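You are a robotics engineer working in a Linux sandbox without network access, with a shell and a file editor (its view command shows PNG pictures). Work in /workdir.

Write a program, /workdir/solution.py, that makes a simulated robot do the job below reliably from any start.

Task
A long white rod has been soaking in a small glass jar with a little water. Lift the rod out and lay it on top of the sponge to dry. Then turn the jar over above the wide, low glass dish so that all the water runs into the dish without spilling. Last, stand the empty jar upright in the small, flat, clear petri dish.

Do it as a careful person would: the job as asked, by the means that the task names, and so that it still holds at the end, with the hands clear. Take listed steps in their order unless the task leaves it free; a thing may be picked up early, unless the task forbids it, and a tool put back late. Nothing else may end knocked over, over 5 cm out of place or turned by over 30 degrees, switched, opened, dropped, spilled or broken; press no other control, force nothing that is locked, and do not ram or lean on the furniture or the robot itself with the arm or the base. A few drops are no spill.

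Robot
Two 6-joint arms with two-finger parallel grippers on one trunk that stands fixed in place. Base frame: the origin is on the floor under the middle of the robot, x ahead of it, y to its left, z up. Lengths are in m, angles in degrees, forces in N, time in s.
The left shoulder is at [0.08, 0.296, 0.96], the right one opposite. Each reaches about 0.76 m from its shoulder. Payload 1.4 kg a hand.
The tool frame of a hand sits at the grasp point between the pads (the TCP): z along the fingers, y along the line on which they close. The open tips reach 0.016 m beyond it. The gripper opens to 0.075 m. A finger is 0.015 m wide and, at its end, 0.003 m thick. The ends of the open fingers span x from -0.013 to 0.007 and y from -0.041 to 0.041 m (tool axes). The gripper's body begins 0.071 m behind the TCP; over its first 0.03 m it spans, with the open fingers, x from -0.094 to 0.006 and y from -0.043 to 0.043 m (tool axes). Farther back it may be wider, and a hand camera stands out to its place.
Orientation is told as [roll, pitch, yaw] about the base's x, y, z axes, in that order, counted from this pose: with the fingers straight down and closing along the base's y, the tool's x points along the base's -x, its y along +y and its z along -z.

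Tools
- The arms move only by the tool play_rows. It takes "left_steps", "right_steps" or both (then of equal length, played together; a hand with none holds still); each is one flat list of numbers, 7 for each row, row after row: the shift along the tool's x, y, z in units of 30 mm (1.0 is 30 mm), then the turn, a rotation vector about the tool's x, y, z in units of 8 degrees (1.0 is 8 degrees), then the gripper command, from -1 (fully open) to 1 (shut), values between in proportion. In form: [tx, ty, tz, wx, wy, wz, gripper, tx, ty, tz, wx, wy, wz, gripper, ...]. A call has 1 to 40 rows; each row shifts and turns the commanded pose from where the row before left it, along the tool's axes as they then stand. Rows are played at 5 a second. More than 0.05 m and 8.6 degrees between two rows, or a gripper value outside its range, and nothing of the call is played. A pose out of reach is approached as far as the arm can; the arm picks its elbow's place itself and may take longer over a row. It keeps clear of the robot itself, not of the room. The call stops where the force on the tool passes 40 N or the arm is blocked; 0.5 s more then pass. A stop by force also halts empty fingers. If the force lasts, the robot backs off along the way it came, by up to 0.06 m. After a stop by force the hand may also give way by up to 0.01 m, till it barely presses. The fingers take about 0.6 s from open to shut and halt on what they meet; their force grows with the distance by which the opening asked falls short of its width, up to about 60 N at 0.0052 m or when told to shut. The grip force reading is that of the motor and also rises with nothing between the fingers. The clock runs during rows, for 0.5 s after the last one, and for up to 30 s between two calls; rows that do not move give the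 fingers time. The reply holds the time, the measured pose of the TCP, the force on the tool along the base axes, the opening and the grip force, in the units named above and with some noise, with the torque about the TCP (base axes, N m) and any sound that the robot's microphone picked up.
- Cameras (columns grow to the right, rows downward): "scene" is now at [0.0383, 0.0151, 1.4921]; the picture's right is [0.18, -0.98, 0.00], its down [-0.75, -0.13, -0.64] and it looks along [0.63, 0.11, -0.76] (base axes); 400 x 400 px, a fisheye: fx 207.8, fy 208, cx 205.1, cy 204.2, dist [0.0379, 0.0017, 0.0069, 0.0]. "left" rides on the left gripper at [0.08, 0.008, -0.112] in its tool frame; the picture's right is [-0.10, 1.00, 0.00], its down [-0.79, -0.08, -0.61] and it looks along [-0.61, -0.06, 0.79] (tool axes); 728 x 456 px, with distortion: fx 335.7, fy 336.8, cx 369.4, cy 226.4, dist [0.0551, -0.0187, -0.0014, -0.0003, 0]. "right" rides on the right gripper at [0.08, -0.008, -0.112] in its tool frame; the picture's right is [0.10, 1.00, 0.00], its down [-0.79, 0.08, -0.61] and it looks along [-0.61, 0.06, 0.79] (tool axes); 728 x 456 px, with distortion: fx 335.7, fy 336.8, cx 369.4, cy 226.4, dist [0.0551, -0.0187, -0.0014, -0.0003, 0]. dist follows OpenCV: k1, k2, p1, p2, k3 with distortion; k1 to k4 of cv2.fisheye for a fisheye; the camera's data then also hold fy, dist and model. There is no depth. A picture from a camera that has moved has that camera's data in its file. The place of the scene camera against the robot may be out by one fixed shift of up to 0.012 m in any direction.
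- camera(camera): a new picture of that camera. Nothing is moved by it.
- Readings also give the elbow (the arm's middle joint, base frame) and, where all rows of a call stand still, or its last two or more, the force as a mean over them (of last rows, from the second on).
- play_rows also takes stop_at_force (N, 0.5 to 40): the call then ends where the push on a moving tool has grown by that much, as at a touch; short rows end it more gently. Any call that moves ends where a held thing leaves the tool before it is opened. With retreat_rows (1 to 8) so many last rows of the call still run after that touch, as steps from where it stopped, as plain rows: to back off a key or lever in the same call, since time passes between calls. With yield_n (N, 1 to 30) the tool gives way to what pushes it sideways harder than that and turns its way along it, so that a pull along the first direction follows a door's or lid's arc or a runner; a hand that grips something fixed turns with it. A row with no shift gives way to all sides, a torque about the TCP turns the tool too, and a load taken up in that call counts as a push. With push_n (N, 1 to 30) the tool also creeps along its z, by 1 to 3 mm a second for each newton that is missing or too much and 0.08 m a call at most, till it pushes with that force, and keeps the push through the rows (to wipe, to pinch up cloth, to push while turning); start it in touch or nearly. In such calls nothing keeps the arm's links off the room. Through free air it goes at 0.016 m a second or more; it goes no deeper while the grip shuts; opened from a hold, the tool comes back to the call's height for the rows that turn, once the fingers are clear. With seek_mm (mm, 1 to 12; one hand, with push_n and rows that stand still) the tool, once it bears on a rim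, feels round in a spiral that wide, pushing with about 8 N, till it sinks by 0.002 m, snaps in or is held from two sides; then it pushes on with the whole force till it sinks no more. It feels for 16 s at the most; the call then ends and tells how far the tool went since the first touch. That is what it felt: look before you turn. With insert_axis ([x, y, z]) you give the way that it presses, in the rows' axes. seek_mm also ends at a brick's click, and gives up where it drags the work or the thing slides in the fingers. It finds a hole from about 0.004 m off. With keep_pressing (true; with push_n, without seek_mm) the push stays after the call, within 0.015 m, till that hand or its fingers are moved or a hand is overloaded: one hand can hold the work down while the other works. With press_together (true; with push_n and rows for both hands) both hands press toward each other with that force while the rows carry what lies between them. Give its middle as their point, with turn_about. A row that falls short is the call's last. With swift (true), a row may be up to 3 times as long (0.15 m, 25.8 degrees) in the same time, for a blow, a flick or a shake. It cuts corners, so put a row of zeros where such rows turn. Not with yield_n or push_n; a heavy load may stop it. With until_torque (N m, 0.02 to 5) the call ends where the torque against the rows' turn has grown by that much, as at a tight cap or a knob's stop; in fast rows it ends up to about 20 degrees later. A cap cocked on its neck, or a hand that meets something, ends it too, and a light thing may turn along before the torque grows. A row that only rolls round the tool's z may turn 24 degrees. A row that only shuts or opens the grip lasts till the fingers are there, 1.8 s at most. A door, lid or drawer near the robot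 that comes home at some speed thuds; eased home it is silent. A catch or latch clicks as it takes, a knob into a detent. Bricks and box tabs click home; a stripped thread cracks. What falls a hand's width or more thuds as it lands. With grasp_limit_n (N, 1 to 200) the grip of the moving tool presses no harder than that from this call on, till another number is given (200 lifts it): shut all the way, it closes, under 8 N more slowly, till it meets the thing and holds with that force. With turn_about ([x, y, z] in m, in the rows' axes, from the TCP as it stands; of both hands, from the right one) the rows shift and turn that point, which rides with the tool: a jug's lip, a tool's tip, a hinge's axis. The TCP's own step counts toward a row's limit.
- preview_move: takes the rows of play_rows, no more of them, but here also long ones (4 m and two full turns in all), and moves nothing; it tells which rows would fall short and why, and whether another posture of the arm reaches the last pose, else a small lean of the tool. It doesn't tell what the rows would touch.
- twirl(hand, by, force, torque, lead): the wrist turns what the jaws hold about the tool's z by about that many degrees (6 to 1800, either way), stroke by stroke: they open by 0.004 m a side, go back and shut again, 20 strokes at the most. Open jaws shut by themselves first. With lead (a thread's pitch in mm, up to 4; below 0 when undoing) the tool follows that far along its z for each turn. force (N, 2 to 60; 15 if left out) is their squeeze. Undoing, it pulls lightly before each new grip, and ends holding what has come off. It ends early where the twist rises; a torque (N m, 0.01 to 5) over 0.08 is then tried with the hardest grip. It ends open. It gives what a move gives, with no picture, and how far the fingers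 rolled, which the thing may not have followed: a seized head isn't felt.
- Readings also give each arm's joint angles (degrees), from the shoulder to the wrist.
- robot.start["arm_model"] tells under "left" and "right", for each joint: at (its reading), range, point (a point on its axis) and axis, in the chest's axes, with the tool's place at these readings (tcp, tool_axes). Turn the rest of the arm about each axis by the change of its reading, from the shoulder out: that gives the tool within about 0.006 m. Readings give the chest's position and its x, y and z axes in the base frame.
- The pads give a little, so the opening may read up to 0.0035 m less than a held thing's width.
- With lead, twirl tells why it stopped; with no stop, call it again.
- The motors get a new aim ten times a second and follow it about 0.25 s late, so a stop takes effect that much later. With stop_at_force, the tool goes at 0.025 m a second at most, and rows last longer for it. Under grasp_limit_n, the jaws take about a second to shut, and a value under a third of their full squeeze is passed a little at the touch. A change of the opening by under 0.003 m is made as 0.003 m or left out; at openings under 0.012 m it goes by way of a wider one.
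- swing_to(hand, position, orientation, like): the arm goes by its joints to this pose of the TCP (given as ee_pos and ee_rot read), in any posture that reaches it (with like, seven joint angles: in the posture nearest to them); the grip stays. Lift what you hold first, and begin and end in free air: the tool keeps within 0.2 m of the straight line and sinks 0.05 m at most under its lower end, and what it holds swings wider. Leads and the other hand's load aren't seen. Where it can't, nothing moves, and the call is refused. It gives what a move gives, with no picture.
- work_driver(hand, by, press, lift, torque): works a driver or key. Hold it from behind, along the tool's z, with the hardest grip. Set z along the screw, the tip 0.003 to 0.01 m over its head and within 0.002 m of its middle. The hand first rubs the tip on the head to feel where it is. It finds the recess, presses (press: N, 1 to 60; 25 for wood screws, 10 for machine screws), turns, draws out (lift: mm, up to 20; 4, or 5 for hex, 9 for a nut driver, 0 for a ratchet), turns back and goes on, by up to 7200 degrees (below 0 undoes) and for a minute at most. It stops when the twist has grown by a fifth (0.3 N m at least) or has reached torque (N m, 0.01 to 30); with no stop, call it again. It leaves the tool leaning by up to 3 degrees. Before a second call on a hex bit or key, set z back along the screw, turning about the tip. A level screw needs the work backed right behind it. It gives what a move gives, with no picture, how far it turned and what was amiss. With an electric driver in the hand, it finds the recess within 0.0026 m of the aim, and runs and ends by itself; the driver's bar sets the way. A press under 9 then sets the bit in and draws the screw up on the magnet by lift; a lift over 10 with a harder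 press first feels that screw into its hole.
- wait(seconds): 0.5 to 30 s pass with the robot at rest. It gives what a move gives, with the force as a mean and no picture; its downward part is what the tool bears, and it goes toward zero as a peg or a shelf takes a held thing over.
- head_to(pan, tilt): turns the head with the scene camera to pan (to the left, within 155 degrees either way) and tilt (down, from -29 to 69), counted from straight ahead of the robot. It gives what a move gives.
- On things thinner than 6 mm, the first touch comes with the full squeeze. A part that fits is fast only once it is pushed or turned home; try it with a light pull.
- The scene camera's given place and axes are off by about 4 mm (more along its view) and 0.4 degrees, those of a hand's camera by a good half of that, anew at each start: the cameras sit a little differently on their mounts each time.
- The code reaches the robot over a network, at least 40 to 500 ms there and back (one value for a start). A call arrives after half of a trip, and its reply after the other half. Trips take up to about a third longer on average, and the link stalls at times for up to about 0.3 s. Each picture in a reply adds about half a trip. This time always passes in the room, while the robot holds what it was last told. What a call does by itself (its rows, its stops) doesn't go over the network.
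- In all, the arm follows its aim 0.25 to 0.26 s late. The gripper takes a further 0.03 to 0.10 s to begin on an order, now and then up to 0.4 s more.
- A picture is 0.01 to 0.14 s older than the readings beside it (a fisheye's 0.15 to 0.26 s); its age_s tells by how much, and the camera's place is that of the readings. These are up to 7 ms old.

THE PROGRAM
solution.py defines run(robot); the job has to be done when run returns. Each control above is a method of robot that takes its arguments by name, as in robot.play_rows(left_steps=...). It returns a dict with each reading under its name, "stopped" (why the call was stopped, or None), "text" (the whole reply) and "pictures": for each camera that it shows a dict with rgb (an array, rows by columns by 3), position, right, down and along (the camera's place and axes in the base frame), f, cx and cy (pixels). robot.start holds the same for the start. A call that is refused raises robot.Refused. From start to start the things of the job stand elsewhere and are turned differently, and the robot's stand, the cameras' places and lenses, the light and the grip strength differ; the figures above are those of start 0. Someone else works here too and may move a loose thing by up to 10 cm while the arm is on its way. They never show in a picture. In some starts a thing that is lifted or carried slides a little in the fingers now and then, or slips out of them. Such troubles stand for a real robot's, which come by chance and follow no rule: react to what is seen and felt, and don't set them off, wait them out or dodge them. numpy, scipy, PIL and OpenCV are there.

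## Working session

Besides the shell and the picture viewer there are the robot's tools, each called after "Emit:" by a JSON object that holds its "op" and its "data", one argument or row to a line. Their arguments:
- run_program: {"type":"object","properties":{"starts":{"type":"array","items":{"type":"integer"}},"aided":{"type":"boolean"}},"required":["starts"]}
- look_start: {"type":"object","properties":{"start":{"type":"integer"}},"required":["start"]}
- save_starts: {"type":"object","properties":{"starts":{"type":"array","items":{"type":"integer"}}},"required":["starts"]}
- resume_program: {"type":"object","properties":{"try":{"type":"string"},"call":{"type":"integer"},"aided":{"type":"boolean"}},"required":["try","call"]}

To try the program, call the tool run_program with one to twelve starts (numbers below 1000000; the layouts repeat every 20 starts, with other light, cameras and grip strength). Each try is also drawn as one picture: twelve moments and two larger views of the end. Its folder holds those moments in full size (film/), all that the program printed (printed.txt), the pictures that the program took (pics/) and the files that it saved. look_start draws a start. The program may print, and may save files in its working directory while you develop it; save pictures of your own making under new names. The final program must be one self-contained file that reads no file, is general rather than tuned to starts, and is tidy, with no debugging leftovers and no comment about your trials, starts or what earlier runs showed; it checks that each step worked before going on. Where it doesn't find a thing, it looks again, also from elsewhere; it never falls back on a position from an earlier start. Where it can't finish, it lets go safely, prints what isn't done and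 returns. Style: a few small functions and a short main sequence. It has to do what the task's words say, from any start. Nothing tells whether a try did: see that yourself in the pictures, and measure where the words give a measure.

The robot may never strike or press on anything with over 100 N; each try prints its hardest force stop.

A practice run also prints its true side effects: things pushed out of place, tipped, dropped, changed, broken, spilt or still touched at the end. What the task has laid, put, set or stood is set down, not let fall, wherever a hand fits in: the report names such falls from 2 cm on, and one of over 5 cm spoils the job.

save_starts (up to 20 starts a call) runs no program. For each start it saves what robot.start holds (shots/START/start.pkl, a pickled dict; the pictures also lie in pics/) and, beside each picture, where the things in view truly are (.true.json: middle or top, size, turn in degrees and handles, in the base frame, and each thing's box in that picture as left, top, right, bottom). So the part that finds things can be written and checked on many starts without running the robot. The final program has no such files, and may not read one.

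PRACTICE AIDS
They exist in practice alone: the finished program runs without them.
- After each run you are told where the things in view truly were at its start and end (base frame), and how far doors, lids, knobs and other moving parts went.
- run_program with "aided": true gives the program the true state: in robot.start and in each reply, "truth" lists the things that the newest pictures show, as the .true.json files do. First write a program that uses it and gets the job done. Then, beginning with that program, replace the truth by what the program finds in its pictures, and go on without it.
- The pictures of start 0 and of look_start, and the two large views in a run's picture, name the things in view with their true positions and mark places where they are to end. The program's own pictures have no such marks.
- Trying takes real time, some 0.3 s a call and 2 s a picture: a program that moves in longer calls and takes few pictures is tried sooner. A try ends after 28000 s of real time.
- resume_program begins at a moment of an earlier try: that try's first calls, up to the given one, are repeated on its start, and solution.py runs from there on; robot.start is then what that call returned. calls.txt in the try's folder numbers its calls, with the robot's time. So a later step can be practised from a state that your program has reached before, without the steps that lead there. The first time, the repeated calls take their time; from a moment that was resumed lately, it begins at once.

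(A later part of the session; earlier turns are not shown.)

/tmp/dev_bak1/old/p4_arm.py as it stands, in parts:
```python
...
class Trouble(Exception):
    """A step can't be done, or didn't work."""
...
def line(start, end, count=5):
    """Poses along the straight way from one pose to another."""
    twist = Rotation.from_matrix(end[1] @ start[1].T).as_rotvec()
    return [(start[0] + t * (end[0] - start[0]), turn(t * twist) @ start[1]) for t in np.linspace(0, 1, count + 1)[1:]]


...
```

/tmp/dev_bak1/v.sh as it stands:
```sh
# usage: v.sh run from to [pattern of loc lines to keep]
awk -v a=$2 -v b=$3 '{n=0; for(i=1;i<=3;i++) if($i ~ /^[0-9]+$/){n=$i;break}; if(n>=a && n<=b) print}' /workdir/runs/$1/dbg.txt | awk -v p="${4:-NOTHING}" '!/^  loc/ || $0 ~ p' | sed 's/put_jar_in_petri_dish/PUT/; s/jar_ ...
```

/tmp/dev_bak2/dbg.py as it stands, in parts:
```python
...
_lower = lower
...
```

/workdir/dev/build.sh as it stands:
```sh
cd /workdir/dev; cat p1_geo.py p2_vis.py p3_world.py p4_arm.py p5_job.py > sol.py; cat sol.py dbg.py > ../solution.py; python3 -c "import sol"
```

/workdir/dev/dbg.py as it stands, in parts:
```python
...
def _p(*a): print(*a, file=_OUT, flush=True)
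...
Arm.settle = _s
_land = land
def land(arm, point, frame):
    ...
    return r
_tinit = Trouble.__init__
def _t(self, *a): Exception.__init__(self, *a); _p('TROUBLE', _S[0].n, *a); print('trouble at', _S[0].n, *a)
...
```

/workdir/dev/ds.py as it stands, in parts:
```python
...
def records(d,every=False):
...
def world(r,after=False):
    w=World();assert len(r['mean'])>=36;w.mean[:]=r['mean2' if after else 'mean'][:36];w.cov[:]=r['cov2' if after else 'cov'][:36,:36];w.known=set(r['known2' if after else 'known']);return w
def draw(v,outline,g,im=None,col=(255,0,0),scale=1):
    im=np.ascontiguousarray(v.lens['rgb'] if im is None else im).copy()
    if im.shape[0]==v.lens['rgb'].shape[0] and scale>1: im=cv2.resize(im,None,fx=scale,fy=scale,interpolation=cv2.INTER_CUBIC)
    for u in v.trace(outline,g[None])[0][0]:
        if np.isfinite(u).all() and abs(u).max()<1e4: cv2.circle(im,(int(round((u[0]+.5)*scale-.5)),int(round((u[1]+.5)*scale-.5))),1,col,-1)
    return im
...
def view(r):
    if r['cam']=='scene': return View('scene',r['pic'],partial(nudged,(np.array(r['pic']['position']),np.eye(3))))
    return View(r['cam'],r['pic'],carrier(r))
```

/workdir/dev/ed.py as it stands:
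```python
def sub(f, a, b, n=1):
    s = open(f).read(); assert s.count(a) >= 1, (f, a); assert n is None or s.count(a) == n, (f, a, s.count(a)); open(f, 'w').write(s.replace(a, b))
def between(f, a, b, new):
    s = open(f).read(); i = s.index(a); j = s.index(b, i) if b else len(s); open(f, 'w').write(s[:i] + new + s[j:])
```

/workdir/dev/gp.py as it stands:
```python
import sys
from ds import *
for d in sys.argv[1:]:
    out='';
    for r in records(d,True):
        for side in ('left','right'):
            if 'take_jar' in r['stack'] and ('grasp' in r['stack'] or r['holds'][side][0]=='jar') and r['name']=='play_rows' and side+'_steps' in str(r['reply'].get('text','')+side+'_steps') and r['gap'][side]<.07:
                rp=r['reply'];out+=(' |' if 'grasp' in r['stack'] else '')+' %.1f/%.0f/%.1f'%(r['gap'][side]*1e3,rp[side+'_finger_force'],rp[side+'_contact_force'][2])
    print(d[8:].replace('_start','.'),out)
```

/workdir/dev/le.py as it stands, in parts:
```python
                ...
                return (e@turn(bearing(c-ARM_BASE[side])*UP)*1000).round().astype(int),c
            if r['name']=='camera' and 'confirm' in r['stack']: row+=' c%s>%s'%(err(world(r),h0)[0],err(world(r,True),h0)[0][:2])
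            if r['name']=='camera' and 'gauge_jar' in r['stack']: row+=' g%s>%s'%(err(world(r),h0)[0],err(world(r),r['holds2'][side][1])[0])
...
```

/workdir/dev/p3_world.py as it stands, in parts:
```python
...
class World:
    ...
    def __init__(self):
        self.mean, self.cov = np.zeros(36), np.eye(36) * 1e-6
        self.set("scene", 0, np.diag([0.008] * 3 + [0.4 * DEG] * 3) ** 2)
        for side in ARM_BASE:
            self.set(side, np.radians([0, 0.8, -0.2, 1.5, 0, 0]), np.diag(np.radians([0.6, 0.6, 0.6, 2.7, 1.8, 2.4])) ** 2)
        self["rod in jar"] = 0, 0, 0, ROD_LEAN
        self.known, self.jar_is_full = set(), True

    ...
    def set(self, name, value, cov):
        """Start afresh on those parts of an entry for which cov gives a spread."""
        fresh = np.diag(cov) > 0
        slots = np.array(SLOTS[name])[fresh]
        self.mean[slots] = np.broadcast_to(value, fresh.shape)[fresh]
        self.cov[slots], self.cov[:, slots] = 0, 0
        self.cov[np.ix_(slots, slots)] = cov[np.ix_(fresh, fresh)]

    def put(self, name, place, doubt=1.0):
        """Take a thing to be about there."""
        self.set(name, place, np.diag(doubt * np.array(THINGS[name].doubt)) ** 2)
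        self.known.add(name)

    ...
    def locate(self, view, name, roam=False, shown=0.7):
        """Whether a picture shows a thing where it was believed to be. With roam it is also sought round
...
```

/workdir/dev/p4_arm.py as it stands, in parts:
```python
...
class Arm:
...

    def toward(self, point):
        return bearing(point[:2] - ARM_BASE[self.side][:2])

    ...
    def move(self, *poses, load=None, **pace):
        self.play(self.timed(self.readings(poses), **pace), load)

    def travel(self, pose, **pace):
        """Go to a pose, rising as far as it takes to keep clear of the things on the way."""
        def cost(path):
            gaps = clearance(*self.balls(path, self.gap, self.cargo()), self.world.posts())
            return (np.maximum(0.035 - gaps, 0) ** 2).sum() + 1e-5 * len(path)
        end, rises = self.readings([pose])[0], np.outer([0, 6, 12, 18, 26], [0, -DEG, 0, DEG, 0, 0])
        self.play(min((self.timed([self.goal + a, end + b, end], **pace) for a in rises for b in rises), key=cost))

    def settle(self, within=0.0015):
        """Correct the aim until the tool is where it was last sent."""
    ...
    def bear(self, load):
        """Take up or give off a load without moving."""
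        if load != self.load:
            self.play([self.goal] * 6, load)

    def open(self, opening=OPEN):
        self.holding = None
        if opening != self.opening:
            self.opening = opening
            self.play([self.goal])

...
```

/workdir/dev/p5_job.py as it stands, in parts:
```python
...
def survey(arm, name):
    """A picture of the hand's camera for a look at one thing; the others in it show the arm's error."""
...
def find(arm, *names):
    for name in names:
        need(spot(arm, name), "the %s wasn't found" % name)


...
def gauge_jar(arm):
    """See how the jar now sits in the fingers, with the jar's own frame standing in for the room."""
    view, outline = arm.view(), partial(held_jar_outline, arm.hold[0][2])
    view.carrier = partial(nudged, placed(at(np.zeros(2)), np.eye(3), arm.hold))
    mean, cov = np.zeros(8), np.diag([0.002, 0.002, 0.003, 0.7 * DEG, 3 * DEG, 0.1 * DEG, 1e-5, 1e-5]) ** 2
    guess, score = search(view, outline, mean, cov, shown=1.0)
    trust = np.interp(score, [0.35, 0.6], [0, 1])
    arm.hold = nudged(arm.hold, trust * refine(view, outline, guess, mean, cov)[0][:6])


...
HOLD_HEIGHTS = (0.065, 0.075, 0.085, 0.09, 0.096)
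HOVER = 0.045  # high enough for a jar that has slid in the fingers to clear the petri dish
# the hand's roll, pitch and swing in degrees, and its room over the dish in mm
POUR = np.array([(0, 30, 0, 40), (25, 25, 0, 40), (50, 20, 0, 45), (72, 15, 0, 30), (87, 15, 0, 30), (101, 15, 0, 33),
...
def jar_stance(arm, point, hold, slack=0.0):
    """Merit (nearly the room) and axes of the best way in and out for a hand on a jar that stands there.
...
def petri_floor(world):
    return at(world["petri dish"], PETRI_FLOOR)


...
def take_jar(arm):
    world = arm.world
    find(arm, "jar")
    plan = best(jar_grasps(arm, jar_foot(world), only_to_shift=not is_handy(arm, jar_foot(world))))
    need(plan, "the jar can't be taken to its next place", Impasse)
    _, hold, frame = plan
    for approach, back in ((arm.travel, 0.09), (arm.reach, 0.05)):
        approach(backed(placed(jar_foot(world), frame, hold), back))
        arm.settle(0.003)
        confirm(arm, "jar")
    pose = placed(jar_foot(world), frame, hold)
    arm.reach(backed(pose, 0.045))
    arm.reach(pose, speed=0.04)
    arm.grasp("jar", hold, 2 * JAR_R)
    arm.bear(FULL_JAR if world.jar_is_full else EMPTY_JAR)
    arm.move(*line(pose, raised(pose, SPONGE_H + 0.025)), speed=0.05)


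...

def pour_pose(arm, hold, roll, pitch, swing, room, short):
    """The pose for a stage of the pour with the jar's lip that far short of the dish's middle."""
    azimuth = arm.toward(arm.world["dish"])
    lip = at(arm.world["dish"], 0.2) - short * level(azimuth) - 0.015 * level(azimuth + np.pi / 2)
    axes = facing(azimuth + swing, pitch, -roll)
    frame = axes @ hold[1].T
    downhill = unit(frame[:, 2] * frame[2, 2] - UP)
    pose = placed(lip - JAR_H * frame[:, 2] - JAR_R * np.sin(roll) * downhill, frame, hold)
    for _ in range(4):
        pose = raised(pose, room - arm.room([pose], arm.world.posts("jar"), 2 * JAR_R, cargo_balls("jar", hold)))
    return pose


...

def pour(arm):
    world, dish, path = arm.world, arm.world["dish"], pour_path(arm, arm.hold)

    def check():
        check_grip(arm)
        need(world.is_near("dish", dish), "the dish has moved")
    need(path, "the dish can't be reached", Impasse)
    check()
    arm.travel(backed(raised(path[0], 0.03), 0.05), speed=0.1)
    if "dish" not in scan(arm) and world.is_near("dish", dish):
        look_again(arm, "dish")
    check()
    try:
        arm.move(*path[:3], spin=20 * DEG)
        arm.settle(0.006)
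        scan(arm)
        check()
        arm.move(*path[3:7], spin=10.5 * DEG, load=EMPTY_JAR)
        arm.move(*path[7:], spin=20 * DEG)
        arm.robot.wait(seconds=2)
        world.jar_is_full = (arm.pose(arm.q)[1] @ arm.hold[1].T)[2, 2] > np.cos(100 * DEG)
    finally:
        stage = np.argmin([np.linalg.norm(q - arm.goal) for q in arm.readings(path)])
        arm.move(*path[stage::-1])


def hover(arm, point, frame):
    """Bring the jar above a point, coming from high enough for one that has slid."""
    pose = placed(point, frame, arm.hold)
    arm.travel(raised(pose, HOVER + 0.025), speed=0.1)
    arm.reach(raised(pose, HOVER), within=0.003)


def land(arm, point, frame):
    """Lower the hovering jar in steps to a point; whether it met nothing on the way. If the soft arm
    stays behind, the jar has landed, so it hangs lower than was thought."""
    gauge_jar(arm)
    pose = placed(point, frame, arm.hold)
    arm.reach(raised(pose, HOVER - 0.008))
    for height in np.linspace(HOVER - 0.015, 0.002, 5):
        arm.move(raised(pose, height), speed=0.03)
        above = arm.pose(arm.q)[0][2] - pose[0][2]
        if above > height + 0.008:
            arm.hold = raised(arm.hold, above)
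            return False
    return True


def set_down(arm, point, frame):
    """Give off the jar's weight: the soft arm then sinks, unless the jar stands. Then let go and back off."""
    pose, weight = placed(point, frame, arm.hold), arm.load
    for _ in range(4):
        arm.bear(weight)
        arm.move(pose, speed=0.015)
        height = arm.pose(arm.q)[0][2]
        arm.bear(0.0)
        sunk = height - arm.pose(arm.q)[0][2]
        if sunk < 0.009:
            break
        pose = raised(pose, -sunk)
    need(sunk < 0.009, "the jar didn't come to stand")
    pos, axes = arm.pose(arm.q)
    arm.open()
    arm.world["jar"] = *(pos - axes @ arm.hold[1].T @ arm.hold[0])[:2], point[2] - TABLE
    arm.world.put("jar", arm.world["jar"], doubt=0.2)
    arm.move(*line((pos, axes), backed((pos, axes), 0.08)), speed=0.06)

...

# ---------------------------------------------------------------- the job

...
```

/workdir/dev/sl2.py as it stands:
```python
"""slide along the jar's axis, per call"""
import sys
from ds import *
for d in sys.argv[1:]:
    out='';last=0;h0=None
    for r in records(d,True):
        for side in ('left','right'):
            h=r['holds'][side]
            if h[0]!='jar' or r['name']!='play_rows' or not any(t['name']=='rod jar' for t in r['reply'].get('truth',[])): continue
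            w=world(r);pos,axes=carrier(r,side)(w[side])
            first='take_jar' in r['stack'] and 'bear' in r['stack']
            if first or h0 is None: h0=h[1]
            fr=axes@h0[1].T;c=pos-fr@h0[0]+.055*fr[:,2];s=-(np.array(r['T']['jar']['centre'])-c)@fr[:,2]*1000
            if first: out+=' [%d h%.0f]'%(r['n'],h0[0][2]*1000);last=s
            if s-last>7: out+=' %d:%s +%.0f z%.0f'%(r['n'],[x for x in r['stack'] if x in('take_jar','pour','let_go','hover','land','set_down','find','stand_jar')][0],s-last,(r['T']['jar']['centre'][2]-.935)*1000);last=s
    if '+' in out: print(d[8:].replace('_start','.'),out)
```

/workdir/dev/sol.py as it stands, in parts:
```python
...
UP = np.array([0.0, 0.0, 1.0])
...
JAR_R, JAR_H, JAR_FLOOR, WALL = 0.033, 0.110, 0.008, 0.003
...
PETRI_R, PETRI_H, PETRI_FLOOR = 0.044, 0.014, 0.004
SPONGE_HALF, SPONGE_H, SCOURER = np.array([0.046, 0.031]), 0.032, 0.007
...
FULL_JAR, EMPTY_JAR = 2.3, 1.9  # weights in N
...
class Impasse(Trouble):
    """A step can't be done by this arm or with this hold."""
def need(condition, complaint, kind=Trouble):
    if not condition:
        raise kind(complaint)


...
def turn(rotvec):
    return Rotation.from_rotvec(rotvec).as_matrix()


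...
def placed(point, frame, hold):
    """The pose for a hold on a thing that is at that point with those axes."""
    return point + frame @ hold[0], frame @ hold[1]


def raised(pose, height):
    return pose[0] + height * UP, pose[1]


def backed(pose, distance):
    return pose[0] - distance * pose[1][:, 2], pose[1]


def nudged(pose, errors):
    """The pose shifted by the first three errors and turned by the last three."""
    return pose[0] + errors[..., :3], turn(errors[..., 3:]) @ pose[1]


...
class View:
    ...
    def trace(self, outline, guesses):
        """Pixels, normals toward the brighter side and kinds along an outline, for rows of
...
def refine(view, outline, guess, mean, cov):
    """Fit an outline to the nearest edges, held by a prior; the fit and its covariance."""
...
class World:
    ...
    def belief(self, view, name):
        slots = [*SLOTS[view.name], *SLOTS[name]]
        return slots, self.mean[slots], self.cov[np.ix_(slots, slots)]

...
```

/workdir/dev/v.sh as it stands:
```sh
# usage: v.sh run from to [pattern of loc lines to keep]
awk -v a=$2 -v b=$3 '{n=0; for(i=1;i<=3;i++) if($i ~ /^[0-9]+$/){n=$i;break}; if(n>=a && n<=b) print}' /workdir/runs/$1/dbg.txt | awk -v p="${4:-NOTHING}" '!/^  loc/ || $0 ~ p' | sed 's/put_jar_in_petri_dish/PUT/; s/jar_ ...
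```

```bash
cd /workdir/dev; cat > fv.py <<'E'
import sys
from ds import *
ims=[]
for d in sys.argv[1:]:
    r=[r for r in records(d) if 'jar_is_in_petri_dish' in r['stack'] and r['cam']!='scene'][-1]
    v=view(r);w=world(r,True);g=w.belief(v,'jar')[1];u=v.trace(jar_outline,g[None])[0][0];c=(u.mean(0)*3).astype(int)
    raw=cv2.resize(r['pic']['rgb'],None,fx=3,fy=3,interpolation=cv2.INTER_CUBIC)
    im=draw(v,petri_outline,w.belief(v,'petri dish')[1],draw(v,jar_outline,g,scale=3),(0,0,255),3)
    ims.append(np.vstack([x[max(c[1]-230,0):max(c[1]-230,0)+440,c[0]-180:c[0]+180][::-1,::-1] for x in (raw,im)]))
cv2.imwrite('/tmp/a.png',np.hstack(ims)[...,::-1])
E
python3 fv.py ../runs/039_start{12,10,8,13}; sh v.sh 039_start10 98 108 "jar|petri"
```

```text
== 99 280.3 IS_IN>find>spot><genexpr>
 loc 100 scene jar OK [0.66, 0.66] [ 0.569 -0.093 0.004] [-3. -4.]
 loc 101 left jar -- [0.4] [ 0.569 -0.093 0.004] [-3. -4.]
 loc 101 left petri dish OK [0.54, 0.6] [ 0.566 -0.089] [-5. 2.]
 loc 103 scene jar OK [0.6, 0.61] [ 0.569 -0.093 0.004] [-3. -4.]
 loc 104 left petri dish OK [0.6] [ 0.566 -0.089] [-5. 2.]
 loc 104 left jar OK [0.41, 0.37] [ 0.576 -0.093 0.004] [ 4. -4.]
== 105 288.9 rod_is_drying>find_rod>spot><genexpr>
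 loc 106 scene jar OK [0.64, 0.64] [ 0.576 -0.093 0.004] [ 4. -4.]
 loc 107 left petri dish -- [0.15] [ 0.565 -0.09 ] [-6. 1.]
 loc 107 left jar -- [0.43] [ 0.576 -0.093 0.004] [ 4. -4.]
== 108 294.9 park
```

View /tmp/a.png

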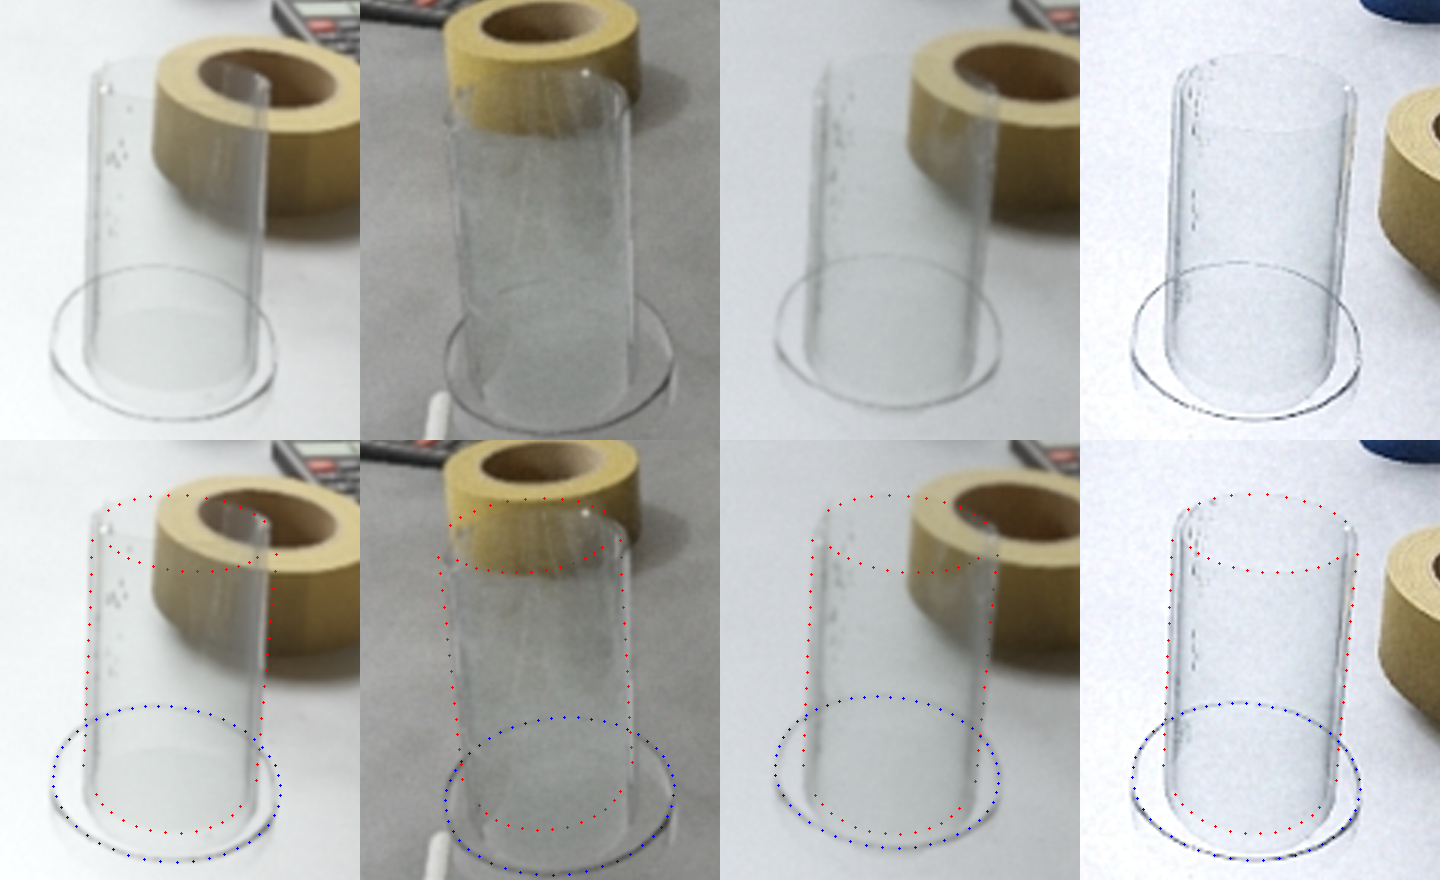

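```bash
cd /workdir/dev; python3 - <<'E'
from ed import *
f='p5_job.py'
between(f,'def hover(arm','# ---------------------------------------------------------------- the job','''def hover(arm, point, frame):
    """Bring the jar above a point, high enough for one that has slid down to its rim."""
    arm.travel(raised(placed(point, frame, arm.hold), JAR_H - arm.hold[0][2] + 0.03), speed=0.1)
    arm.settle(0.002)
    gauge_jar(arm)


def lower(arm, pose, low):
    """Lower the jar in steps to that height above a pose, unless it lands: the soft arm then stays behind.
    Returns the height that it got to."""
    start = arm.pose(arm.goal)[0][2] - pose[0][2]
    for height in np.linspace(start, low, max(int((start - low) / 0.008), 0) + 2)[1:]:
        arm.move(raised(pose, height), speed=0.03)
        if arm.height_over(pose) > height + 0.008:
            return arm.height_over(pose)
    return low


def set_down(arm, pose):
    """Lower the jar and give off its weight: the soft arm then sinks, unless the jar stands.
    Returns how far above the pose it stands."""
    height, weight = lower(arm, pose, 0.0), arm.load
    for _ in range(4):
        arm.bear(weight)
        arm.move(raised(pose, height), speed=0.015)
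        before = arm.height_over(pose)
        arm.bear(0.0)
        height = arm.height_over(pose)
        if before - height < 0.009:
            return height
    raise Trouble("the jar didn't come to stand")


def release_jar(arm, floor):
    pos, axes = arm.pose(arm.q)
    arm.open()
    arm.world["jar"] = *(pos - axes @ arm.hold[1].T @ arm.hold[0])[:2], floor
    arm.world.put("jar", arm.world["jar"], doubt=0.2)
    arm.move(*line((pos, axes), backed((pos, axes), 0.08)), speed=0.06)


def stand_jar(arm):
    """A jar that lands early has slid or is on the petri dish's rim; it is taken afresh. The allowance
    grows from time to time, since the arm may also misread its height."""
    world = arm.world

    def target():
        return petri_floor(world) + 0.002 * frame[:, 0]  # the loaded hand droops toward the robot
    find(arm, "petri dish")
    room, frame = jar_stance(arm, petri_floor(world), arm.hold, slack=0.006)
    need(room > -0.006, "the petri dish can't be reached", Impasse)
    hover(arm, target(), frame)
    lower(arm, placed(target(), frame, arm.hold), 0.025)
    world.locate(survey(arm, "petri dish"), "petri dish", shown=0.4)
    if set_down(arm, placed(target(), frame, arm.hold)) > 0.006 + 0.002 * world.early_landings:
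        world.early_landings += 1
        lift_jar(arm)
        raise Impasse("the jar didn't get down to the petri dish's floor")
    release_jar(arm, PETRI_FLOOR)


''')
between(f,'''    arm.bear(FULL_JAR if world''','def pour_pose','''    lift_jar(arm)
    check_grip(arm)


def lift_jar(arm):
    pose = arm.pose(arm.goal)
    arm.bear(FULL_JAR if arm.world.jar_is_full else EMPTY_JAR)
    arm.move(*line(pose, raised(pose, SPONGE_H + 0.025)), speed=0.05)


def check_grip(arm):
    """The fingers close a little further when the jar slides far between their pads."""
    need(arm.gap > arm.first_gap - 0.00015, "the jar has slid in the fingers", Impasse)


''')
sub(f,'''    land(arm, point, frame)
    set_down(arm, point, frame)
''','''    set_down(arm, placed(point, frame, arm.hold))
    release_jar(arm, 0.0)
''')
sub(f,"HOVER = 0.045  # high enough for a jar that has slid in the fingers to clear the petri dish\n","")
sub(f,'''    arm.hold = nudged(arm.hold, trust * refine(view, outline, guess, mean, cov)[0][:6])''','''    arm.hold = nudged(arm.hold, trust * refine(view, outline, guess, mean, cov)[0][:6] * [1, 1, 0, 1, 1, 1])''')
sub(f,'''"""See how the jar now sits in the fingers, with the jar's own frame standing in for the room."""''','''"""See how the jar sits in the fingers, but for its height; its own frame stands in for the room."""''')
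sub(f,'''    pour(arm)
    if jar_stance''','''    pour(arm)
    check_grip(arm)
    if jar_stance''')
sub('p3_world.py',"self.known, self.jar_is_full = set(), True","self.known, self.jar_is_full, self.early_landings = set(), True, 0")
sub('p4_arm.py','''    def toward(self''','''    def height_over(self, pose):
        return self.pose(self.q)[0][2] - pose[0][2]

    def toward(self''')
f='dbg.py'
between(f,'_land = land','_tinit =','''_lower = lower
def lower(arm, pose, low):
    n = len(_LOG); z = []; mv = arm.move; frame = turn(arm.toward(pose[0]) * UP)
    def m(*poses, **k):
        mv(*poses, **k); z.append(((arm.pose(arm.q)[0] - poses[-1][0]) @ frame * 1000).round().astype(int).tolist())
    arm.move = m
    try: r = _lower(arm, pose, low)
    finally: del arm.move
    _p('  lower', n, '%.1f' % (r * 1000), z)
    return r
_set_down = set_down
def set_down(arm, pose):
    r = _set_down(arm, pose); _p('  stands', _S[0].n, '%.1f' % (r * 1000)); return r
''')
E
sh build.sh; sed -i "s/r\['name'\]=='camera' and 'confirm' in r\['stack'\]/r['name']=='camera' and 'survey' in r['stack']/" le.py
```

```text
(no output)
```

Emit:
{"op": "run_program", "data": {
  "starts": [11,14,12,18,22,26],
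  "aided": true
}}

```text
start 11: the program ran to its end; ended at 684 s after 270 calls; force stops 0; side effects: none; picture: runs/040_start11/film.png
truly, at the start (base frame, m): white stirring rod middle [0.651, -0.029, 0.98], turned -45.0 degrees; sponge middle [0.483, -0.002, 0.896]; rod jar middle [0.636, -0.014, 0.935], turned -45.0 degrees; crystallising dish middle [0.592, 0.175, 0.922], turned -39.0 degrees; petri dish middle [0.589, -0.235, 0.887], turned 117.0 degrees; lab wipes box middle [0.545, 0.468, 1.051], turned -56.0 degrees; masking tape roll middle [0.771, -0.255, 0.904], turned -45.0 degrees
truly, at the end (base frame, m): white stirring rod middle [0.488, -0.006, 0.916], turned 59.0 degrees; sponge middle [0.483, -0.002, 0.896]; rod jar middle [0.595, -0.237, 0.939], turned -65.0 degrees; crystallising dish middle [0.592, 0.175, 0.922], turned -39.0 degrees; petri dish middle [0.597, -0.235, 0.887], turned 117.0 degrees; lab wipes box middle [0.545, 0.468, 1.051], turned -56.0 degrees
trouble at 63 the right arm stopped: the jar slipped out
trouble at 85 the jar has slid in the fingers
trouble at 146 the jar didn't get down to the petri dish's floor
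trouble at 200 the jar didn't get down to the petri dish's floor

start 14: the program ran to its end; ended at 456 s after 160 calls; force stops 0; side effects: none; picture: runs/040_start14/film.png
truly, at the start (base frame, m): white stirring rod middle [0.651, -0.029, 0.98], turned -45.0 degrees; sponge middle [0.501, 0.026, 0.896]; rod jar middle [0.636, -0.014, 0.935], turned -45.0 degrees; crystallising dish middle [0.593, 0.185, 0.922], turned 134.0 degrees; petri dish middle [0.555, -0.17, 0.887], turned 35.0 degrees; lab wipes box middle [0.545, 0.468, 1.051], turned -56.0 degrees; masking tape roll middle [0.771, -0.255, 0.904], turned -45.0 degrees
truly, at the end (base frame, m): white stirring rod middle [0.498, 0.028, 0.916], turned -148.0 degrees; sponge middle [0.501, 0.026, 0.896]; rod jar middle [0.558, -0.17, 0.939], turned -57.0 degrees; crystallising dish middle [0.593, 0.185, 0.922], turned 134.0 degrees; petri dish middle [0.556, -0.169, 0.887], turned 34.0 degrees; lab wipes box middle [0.545, 0.468, 1.051], turned -56.0 degrees
truly, parts that move: grey spray bottle trigger turns from 0 (shut) to 20 (open) degrees: -0 at the start, -0 to -0 on the way, -0 at the end
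trouble at 96 the jar didn't get down to the petri dish's floor

start 12: the program ran to its end; ended at 269 s after 103 calls; force stops 0; side effects: none; picture: runs/040_start12/film.png
truly, at the start (base frame, m): white stirring rod middle [0.651, -0.029, 0.98], turned -45.0 degrees; sponge middle [0.515, -0.071, 0.896]; rod jar middle [0.636, -0.014, 0.935], turned -45.0 degrees; crystallising dish middle [0.562, 0.18, 0.922], turned -45.0 degrees; petri dish middle [0.591, -0.236, 0.887], turned 128.0 degrees; lab wipes box middle [0.545, 0.468, 1.051], turned -56.0 degrees; masking tape roll middle [0.771, -0.255, 0.904], turned -45.0 degrees
truly, at the end (base frame, m): white stirring rod middle [0.51, -0.068, 0.916], turned -168.0 degrees; sponge middle [0.515, -0.071, 0.896]; rod jar middle [0.587, -0.24, 0.939], turned -66.0 degrees; crystallising dish middle [0.562, 0.18, 0.922], turned -45.0 degrees; petri dish middle [0.592, -0.236, 0.887], turned 128.0 degrees; lab wipes box middle [0.545, 0.468, 1.051], turned -56.0 degrees
truly, parts that move: grey spray bottle trigger turns from 0 (shut) to 20 (open) degrees: -0 at the start, -0 to -0 on the way, -0 at the end

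start 18: the program ran to its end; ended at 417 s after 161 calls; force stops 0; side effects: none; picture: runs/040_start18/film.png
truly, at the start (base frame, m): white stirring rod middle [0.651, -0.029, 0.98], turned -45.0 degrees; sponge middle [0.514, 0.015, 0.896]; rod jar middle [0.636, -0.014, 0.935], turned -45.0 degrees; crystallising dish middle [0.595, 0.19, 0.922], turned 137.0 degrees; petri dish middle [0.561, -0.171, 0.887], turned 51.0 degrees; lab wipes box middle [0.545, 0.468, 1.051], turned -56.0 degrees; masking tape roll middle [0.771, -0.255, 0.904], turned -45.0 degrees
truly, at the end (base frame, m): white stirring rod middle [0.515, 0.013, 0.916], turned 40.0 degrees; sponge middle [0.514, 0.015, 0.896]; rod jar middle [0.554, -0.174, 0.939], turned -54.0 degrees; crystallising dish middle [0.595, 0.19, 0.922], turned 137.0 degrees; petri dish middle [0.561, -0.172, 0.887], turned 51.0 degrees; lab wipes box middle [0.545, 0.468, 1.051], turned -56.0 degrees
trouble at 75 the jar has slid in the fingers
trouble at 110 the jar has moved

start 22: the program ran to its end; ended at 484 s after 176 calls; force stops 0; side effects: none; picture: runs/040_start22/film.png
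truly, at the start (base frame, m): white stirring rod middle [0.651, -0.029, 0.98], turned -45.0 degrees; sponge middle [0.583, -0.146, 0.896]; rod jar middle [0.636, -0.014, 0.935], turned -45.0 degrees; crystallising dish middle [0.583, 0.156, 0.922], turned -42.0 degrees; petri dish middle [0.728, -0.108, 0.887], turned 132.0 degrees; lab wipes box middle [0.545, 0.468, 1.051], turned -56.0 degrees; masking tape roll middle [0.771, -0.255, 0.904], turned -45.0 degrees
truly, at the end (base frame, m): white stirring rod middle [0.584, -0.156, 0.916], turned 29.0 degrees; sponge middle [0.583, -0.146, 0.896]; rod jar middle [0.726, -0.109, 0.939], turned -70.0 degrees; crystallising dish middle [0.583, 0.156, 0.922], turned -42.0 degrees; petri dish middle [0.729, -0.107, 0.887], turned 132.0 degrees; lab wipes box middle [0.545, 0.468, 1.051], turned -56.0 degrees
trouble at 74 the jar has slid in the fingers
trouble at 103 the jar has moved
trouble at 124 the right arm stopped: the jar slipped out

start 26: the program ran to its end; ended at 285 s after 111 calls; force stops 0; side effects: none; picture: runs/040_start26/film.png
truly, at the start (base frame, m): white stirring rod middle [0.651, -0.099, 0.98], turned -45.0 degrees; sponge middle [0.503, -0.075, 0.896]; rod jar middle [0.636, -0.085, 0.935], turned -45.0 degrees; crystallising dish middle [0.562, 0.109, 0.922], turned -45.0 degrees; petri dish middle [0.549, -0.258, 0.887], turned 30.0 degrees; lab wipes box middle [0.545, 0.398, 1.051], turned -56.0 degrees; masking tape roll middle [0.771, -0.326, 0.904], turned -45.0 degrees; grey spray bottle middle [0.607, 0.573, 1.035], turned -55.0 degrees
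truly, at the end (base frame, m): white stirring rod middle [0.506, -0.08, 0.916], turned 51.0 degrees; sponge middle [0.503, -0.075, 0.896]; rod jar middle [0.624, -0.092, 0.935], turned -49.0 degrees; crystallising dish middle [0.562, 0.109, 0.922], turned -45.0 degrees; petri dish middle [0.549, -0.258, 0.887], turned 30.0 degrees; lab wipes box middle [0.545, 0.398, 1.051], turned -56.0 degrees; grey spray bottle middle [0.607, 0.573, 1.035], turned -55.0 degrees
trouble at 62 the right arm stopped: the jar slipped out
trouble at 79 the jar has slid in the fingers
trouble at 107 the jar has slid in the fingers
trouble at 109 the right arm stopped: the jar slipped out
Not done: empty the jar into the wide dish; stand the jar in the petri dish; see that the rod still lies on the sponge (the right arm stopped: the jar slipped out).
```

```bash
cd /workdir/dev; python3 sl2.py ../runs/040_*; python3 gp.py ../runs/040_*; python3 le.py ../runs/040_*; grep -h stands ../runs/040_*/dbg.txt | tr '\n' ' '; sh v.sh 040_start26 58 111 | grep -v "settle\|^==.*find" | cut -c1-170
```

```text
040.11  [61 h63] 62:take_jar +73 z0 [82 h63] [117 h63] 127:find +13 z157 137:stand_jar +8 z27 [179 h63] 190:stand_jar +8 z36 201:hover +10 z57 [239 h63]
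040.14  [67 h63] 77:pour +14 z109 97:hover +9 z52 [128 h63]
040.18  [66 h63] 76:hover +8 z73 [129 h63]
040.22  [65 h63] 74:pour +11 z116 [122 h83] 123:take_jar +57 z0 [146 h83]
040.26  [60 h63] 61:take_jar +63 z0 [78 h63] [106 h63] 107:take_jar +37 z17 108:hover +99 z0
040.11  | 62.5/54/0.5 62.5/54/-3.4 0.0/42/2.4 | 62.7/54/0.1 62.7/54/-2.4 62.7/54/-2.0 | 62.5/54/0.5 62.5/54/0.3 62.5/54/-5.1 | 62.5/54/1.9 62.5/54/-0.3 62.5/54/-3.4 | 62.5/54/-2.2 62.5/54/-0.6 62.5/54/-0.9
040.12  | 62.5/50/1.1 62.5/50/-0.1 62.5/50/-1.9
040.14  | 62.5/53/-0.8 62.5/53/-3.9 62.5/54/-3.4 | 62.5/53/1.0 62.5/52/-2.8 62.5/53/-3.0
040.18  | 62.5/51/1.0 62.5/50/-0.9 62.5/51/-2.6 | 63.3/51/-0.2 63.3/51/-0.3 63.3/51/-3.3
040.22  | 62.4/56/0.2 62.4/56/-0.2 62.4/56/-1.6 | 65.0/55/0.5 65.0/56/-1.1 0.0/43/-1.7 | 64.4/56/-0.4 64.4/56/-2.5 64.4/56/-2.2
040.26  | 63.1/58/-0.9 63.1/58/-1.3 0.0/39/0.0 | 64.6/58/-0.8 64.6/58/-2.5 62.7/58/-4.7 | 62.7/58/-0.7 62.7/58/0.0 62.3/58/-1.0
040.11  g[-1 -3 -2]>[-2 -2 -2] c[-2 -3 -1]>[-3 -3]  hc -1 T1 true 0
040.12  g[-3 -5 -4]>[-4 -3 -4] c[-6 -4 -4]>[-6 -4]  hc 3 T1 true 0
040.14  g[-2 -1 -7]>[-2 -1 -7] c[-4 -2 -6]>[-4 -1]  hc 3 T1 true 1
040.18  g[-3 -5 4]>[0 -3 4] c[-5 -4 4]>[-5 -3]  hc -5 T1 true 1
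040.22  g[-6 3 -5]>[-5 2 -5] c[-6 2 -4]>[-7 2]  hc -4 T1 true 1
040.26  None
  stands 101 4.0   stands 144 18.7   stands 158 18.0   stands 198 15.0   stands 214 19.2   stands 258 -1.5   stands 91 2.6   stands 94 15.8   stands 108 25.2   stands 148 3.1   stands 91 6.5   stands 149 -5.3   stands 87 20.1   stands 164 -3.8   stands 93 2.3  ~ 59 rod jar [0.638, -0.089, 0.935] tilt 0
== 60 151.6 empty_jar>take_jar>lift_jar
 ! 61 stopped in row 13 (right hand): the held thing left the tool; the commanded pose is now the measured one
TROUBLE 62 the right arm stopped: the jar slipped out
== 70 173.1 empty_jar>take_jar
 ~ 77 rod jar [0.64, -0.091, 0.935] tilt 0
== 78 198.9 empty_jar>take_jar>lift_jar
 ~ 79 rod jar [0.638, -0.092, 0.992] tilt 1
TROUBLE 79 the jar has slid in the fingers
== 80 204.7 let_go>put_jar_by>hover
 ~ 80 rod jar [0.638, -0.092, 1.009] tilt 1
 gauge 81 [0.74] None hold [ 6. 1.9 62.6] pitch 38.3 roll 0.5 jar at [ 0.639 -0.096 1.013] tilt 1.6
== 82 208.3 let_go>put_jar_by>set_down>set_down>lower>lower
 ~ 82 rod jar [0.641, -0.089, 1.003] tilt 1
 ~ 83 rod jar [0.64, -0.089, 0.984] tilt 2
 ~ 84 rod jar [0.638, -0.089, 0.976] tilt 2
 ~ 85 rod jar [0.639, -0.088, 0.97] tilt 2
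 ~ 86 rod jar [0.639, -0.088, 0.959] tilt 2
 ~ 87 rod jar [0.639, -0.088, 0.954] tilt 2
 ~ 88 rod jar [0.639, -0.088, 0.947] tilt 2
 ~ 89 rod jar [0.638, -0.089, 0.936] tilt 2
 ~ 90 rod jar [0.641, -0.088, 0.935] tilt 1
 ~ 91 rod jar [0.643, -0.087, 0.935] tilt 0
 lower 81 0.0 [[0, -1, 2], [0, 0, -9], [-1, 0, -9], [0, 1, -7], [0, 0, -10], [0, 1, -8], [0, 0, -7], [0, 1, -10], [3, 1, -3], [4, 1, 4]]
== 92 233.2 let_go>put_jar_by>set_down>set_down
 stands 93 2.3
== 94 238.1 let_go>put_jar_by>release_jar
== 99 246.4 empty_jar>take_jar
== 106 269.0 empty_jar>take_jar>lift_jar
 ~ 107 rod jar [0.634, -0.09, 0.952] tilt 3
TROUBLE 107 the jar has slid in the fingers
== 108 274.9 let_go>put_jar_by>hover
 ~ 108 rod jar [0.624, -0.092, 0.935] tilt 0
 ! 108 stopped in row 6 (right hand): the held thing left the tool; the commanded pose is now the measured one
TROUBLE 109 the right arm stopped: the jar slipped out
== 110 277.9 park
```

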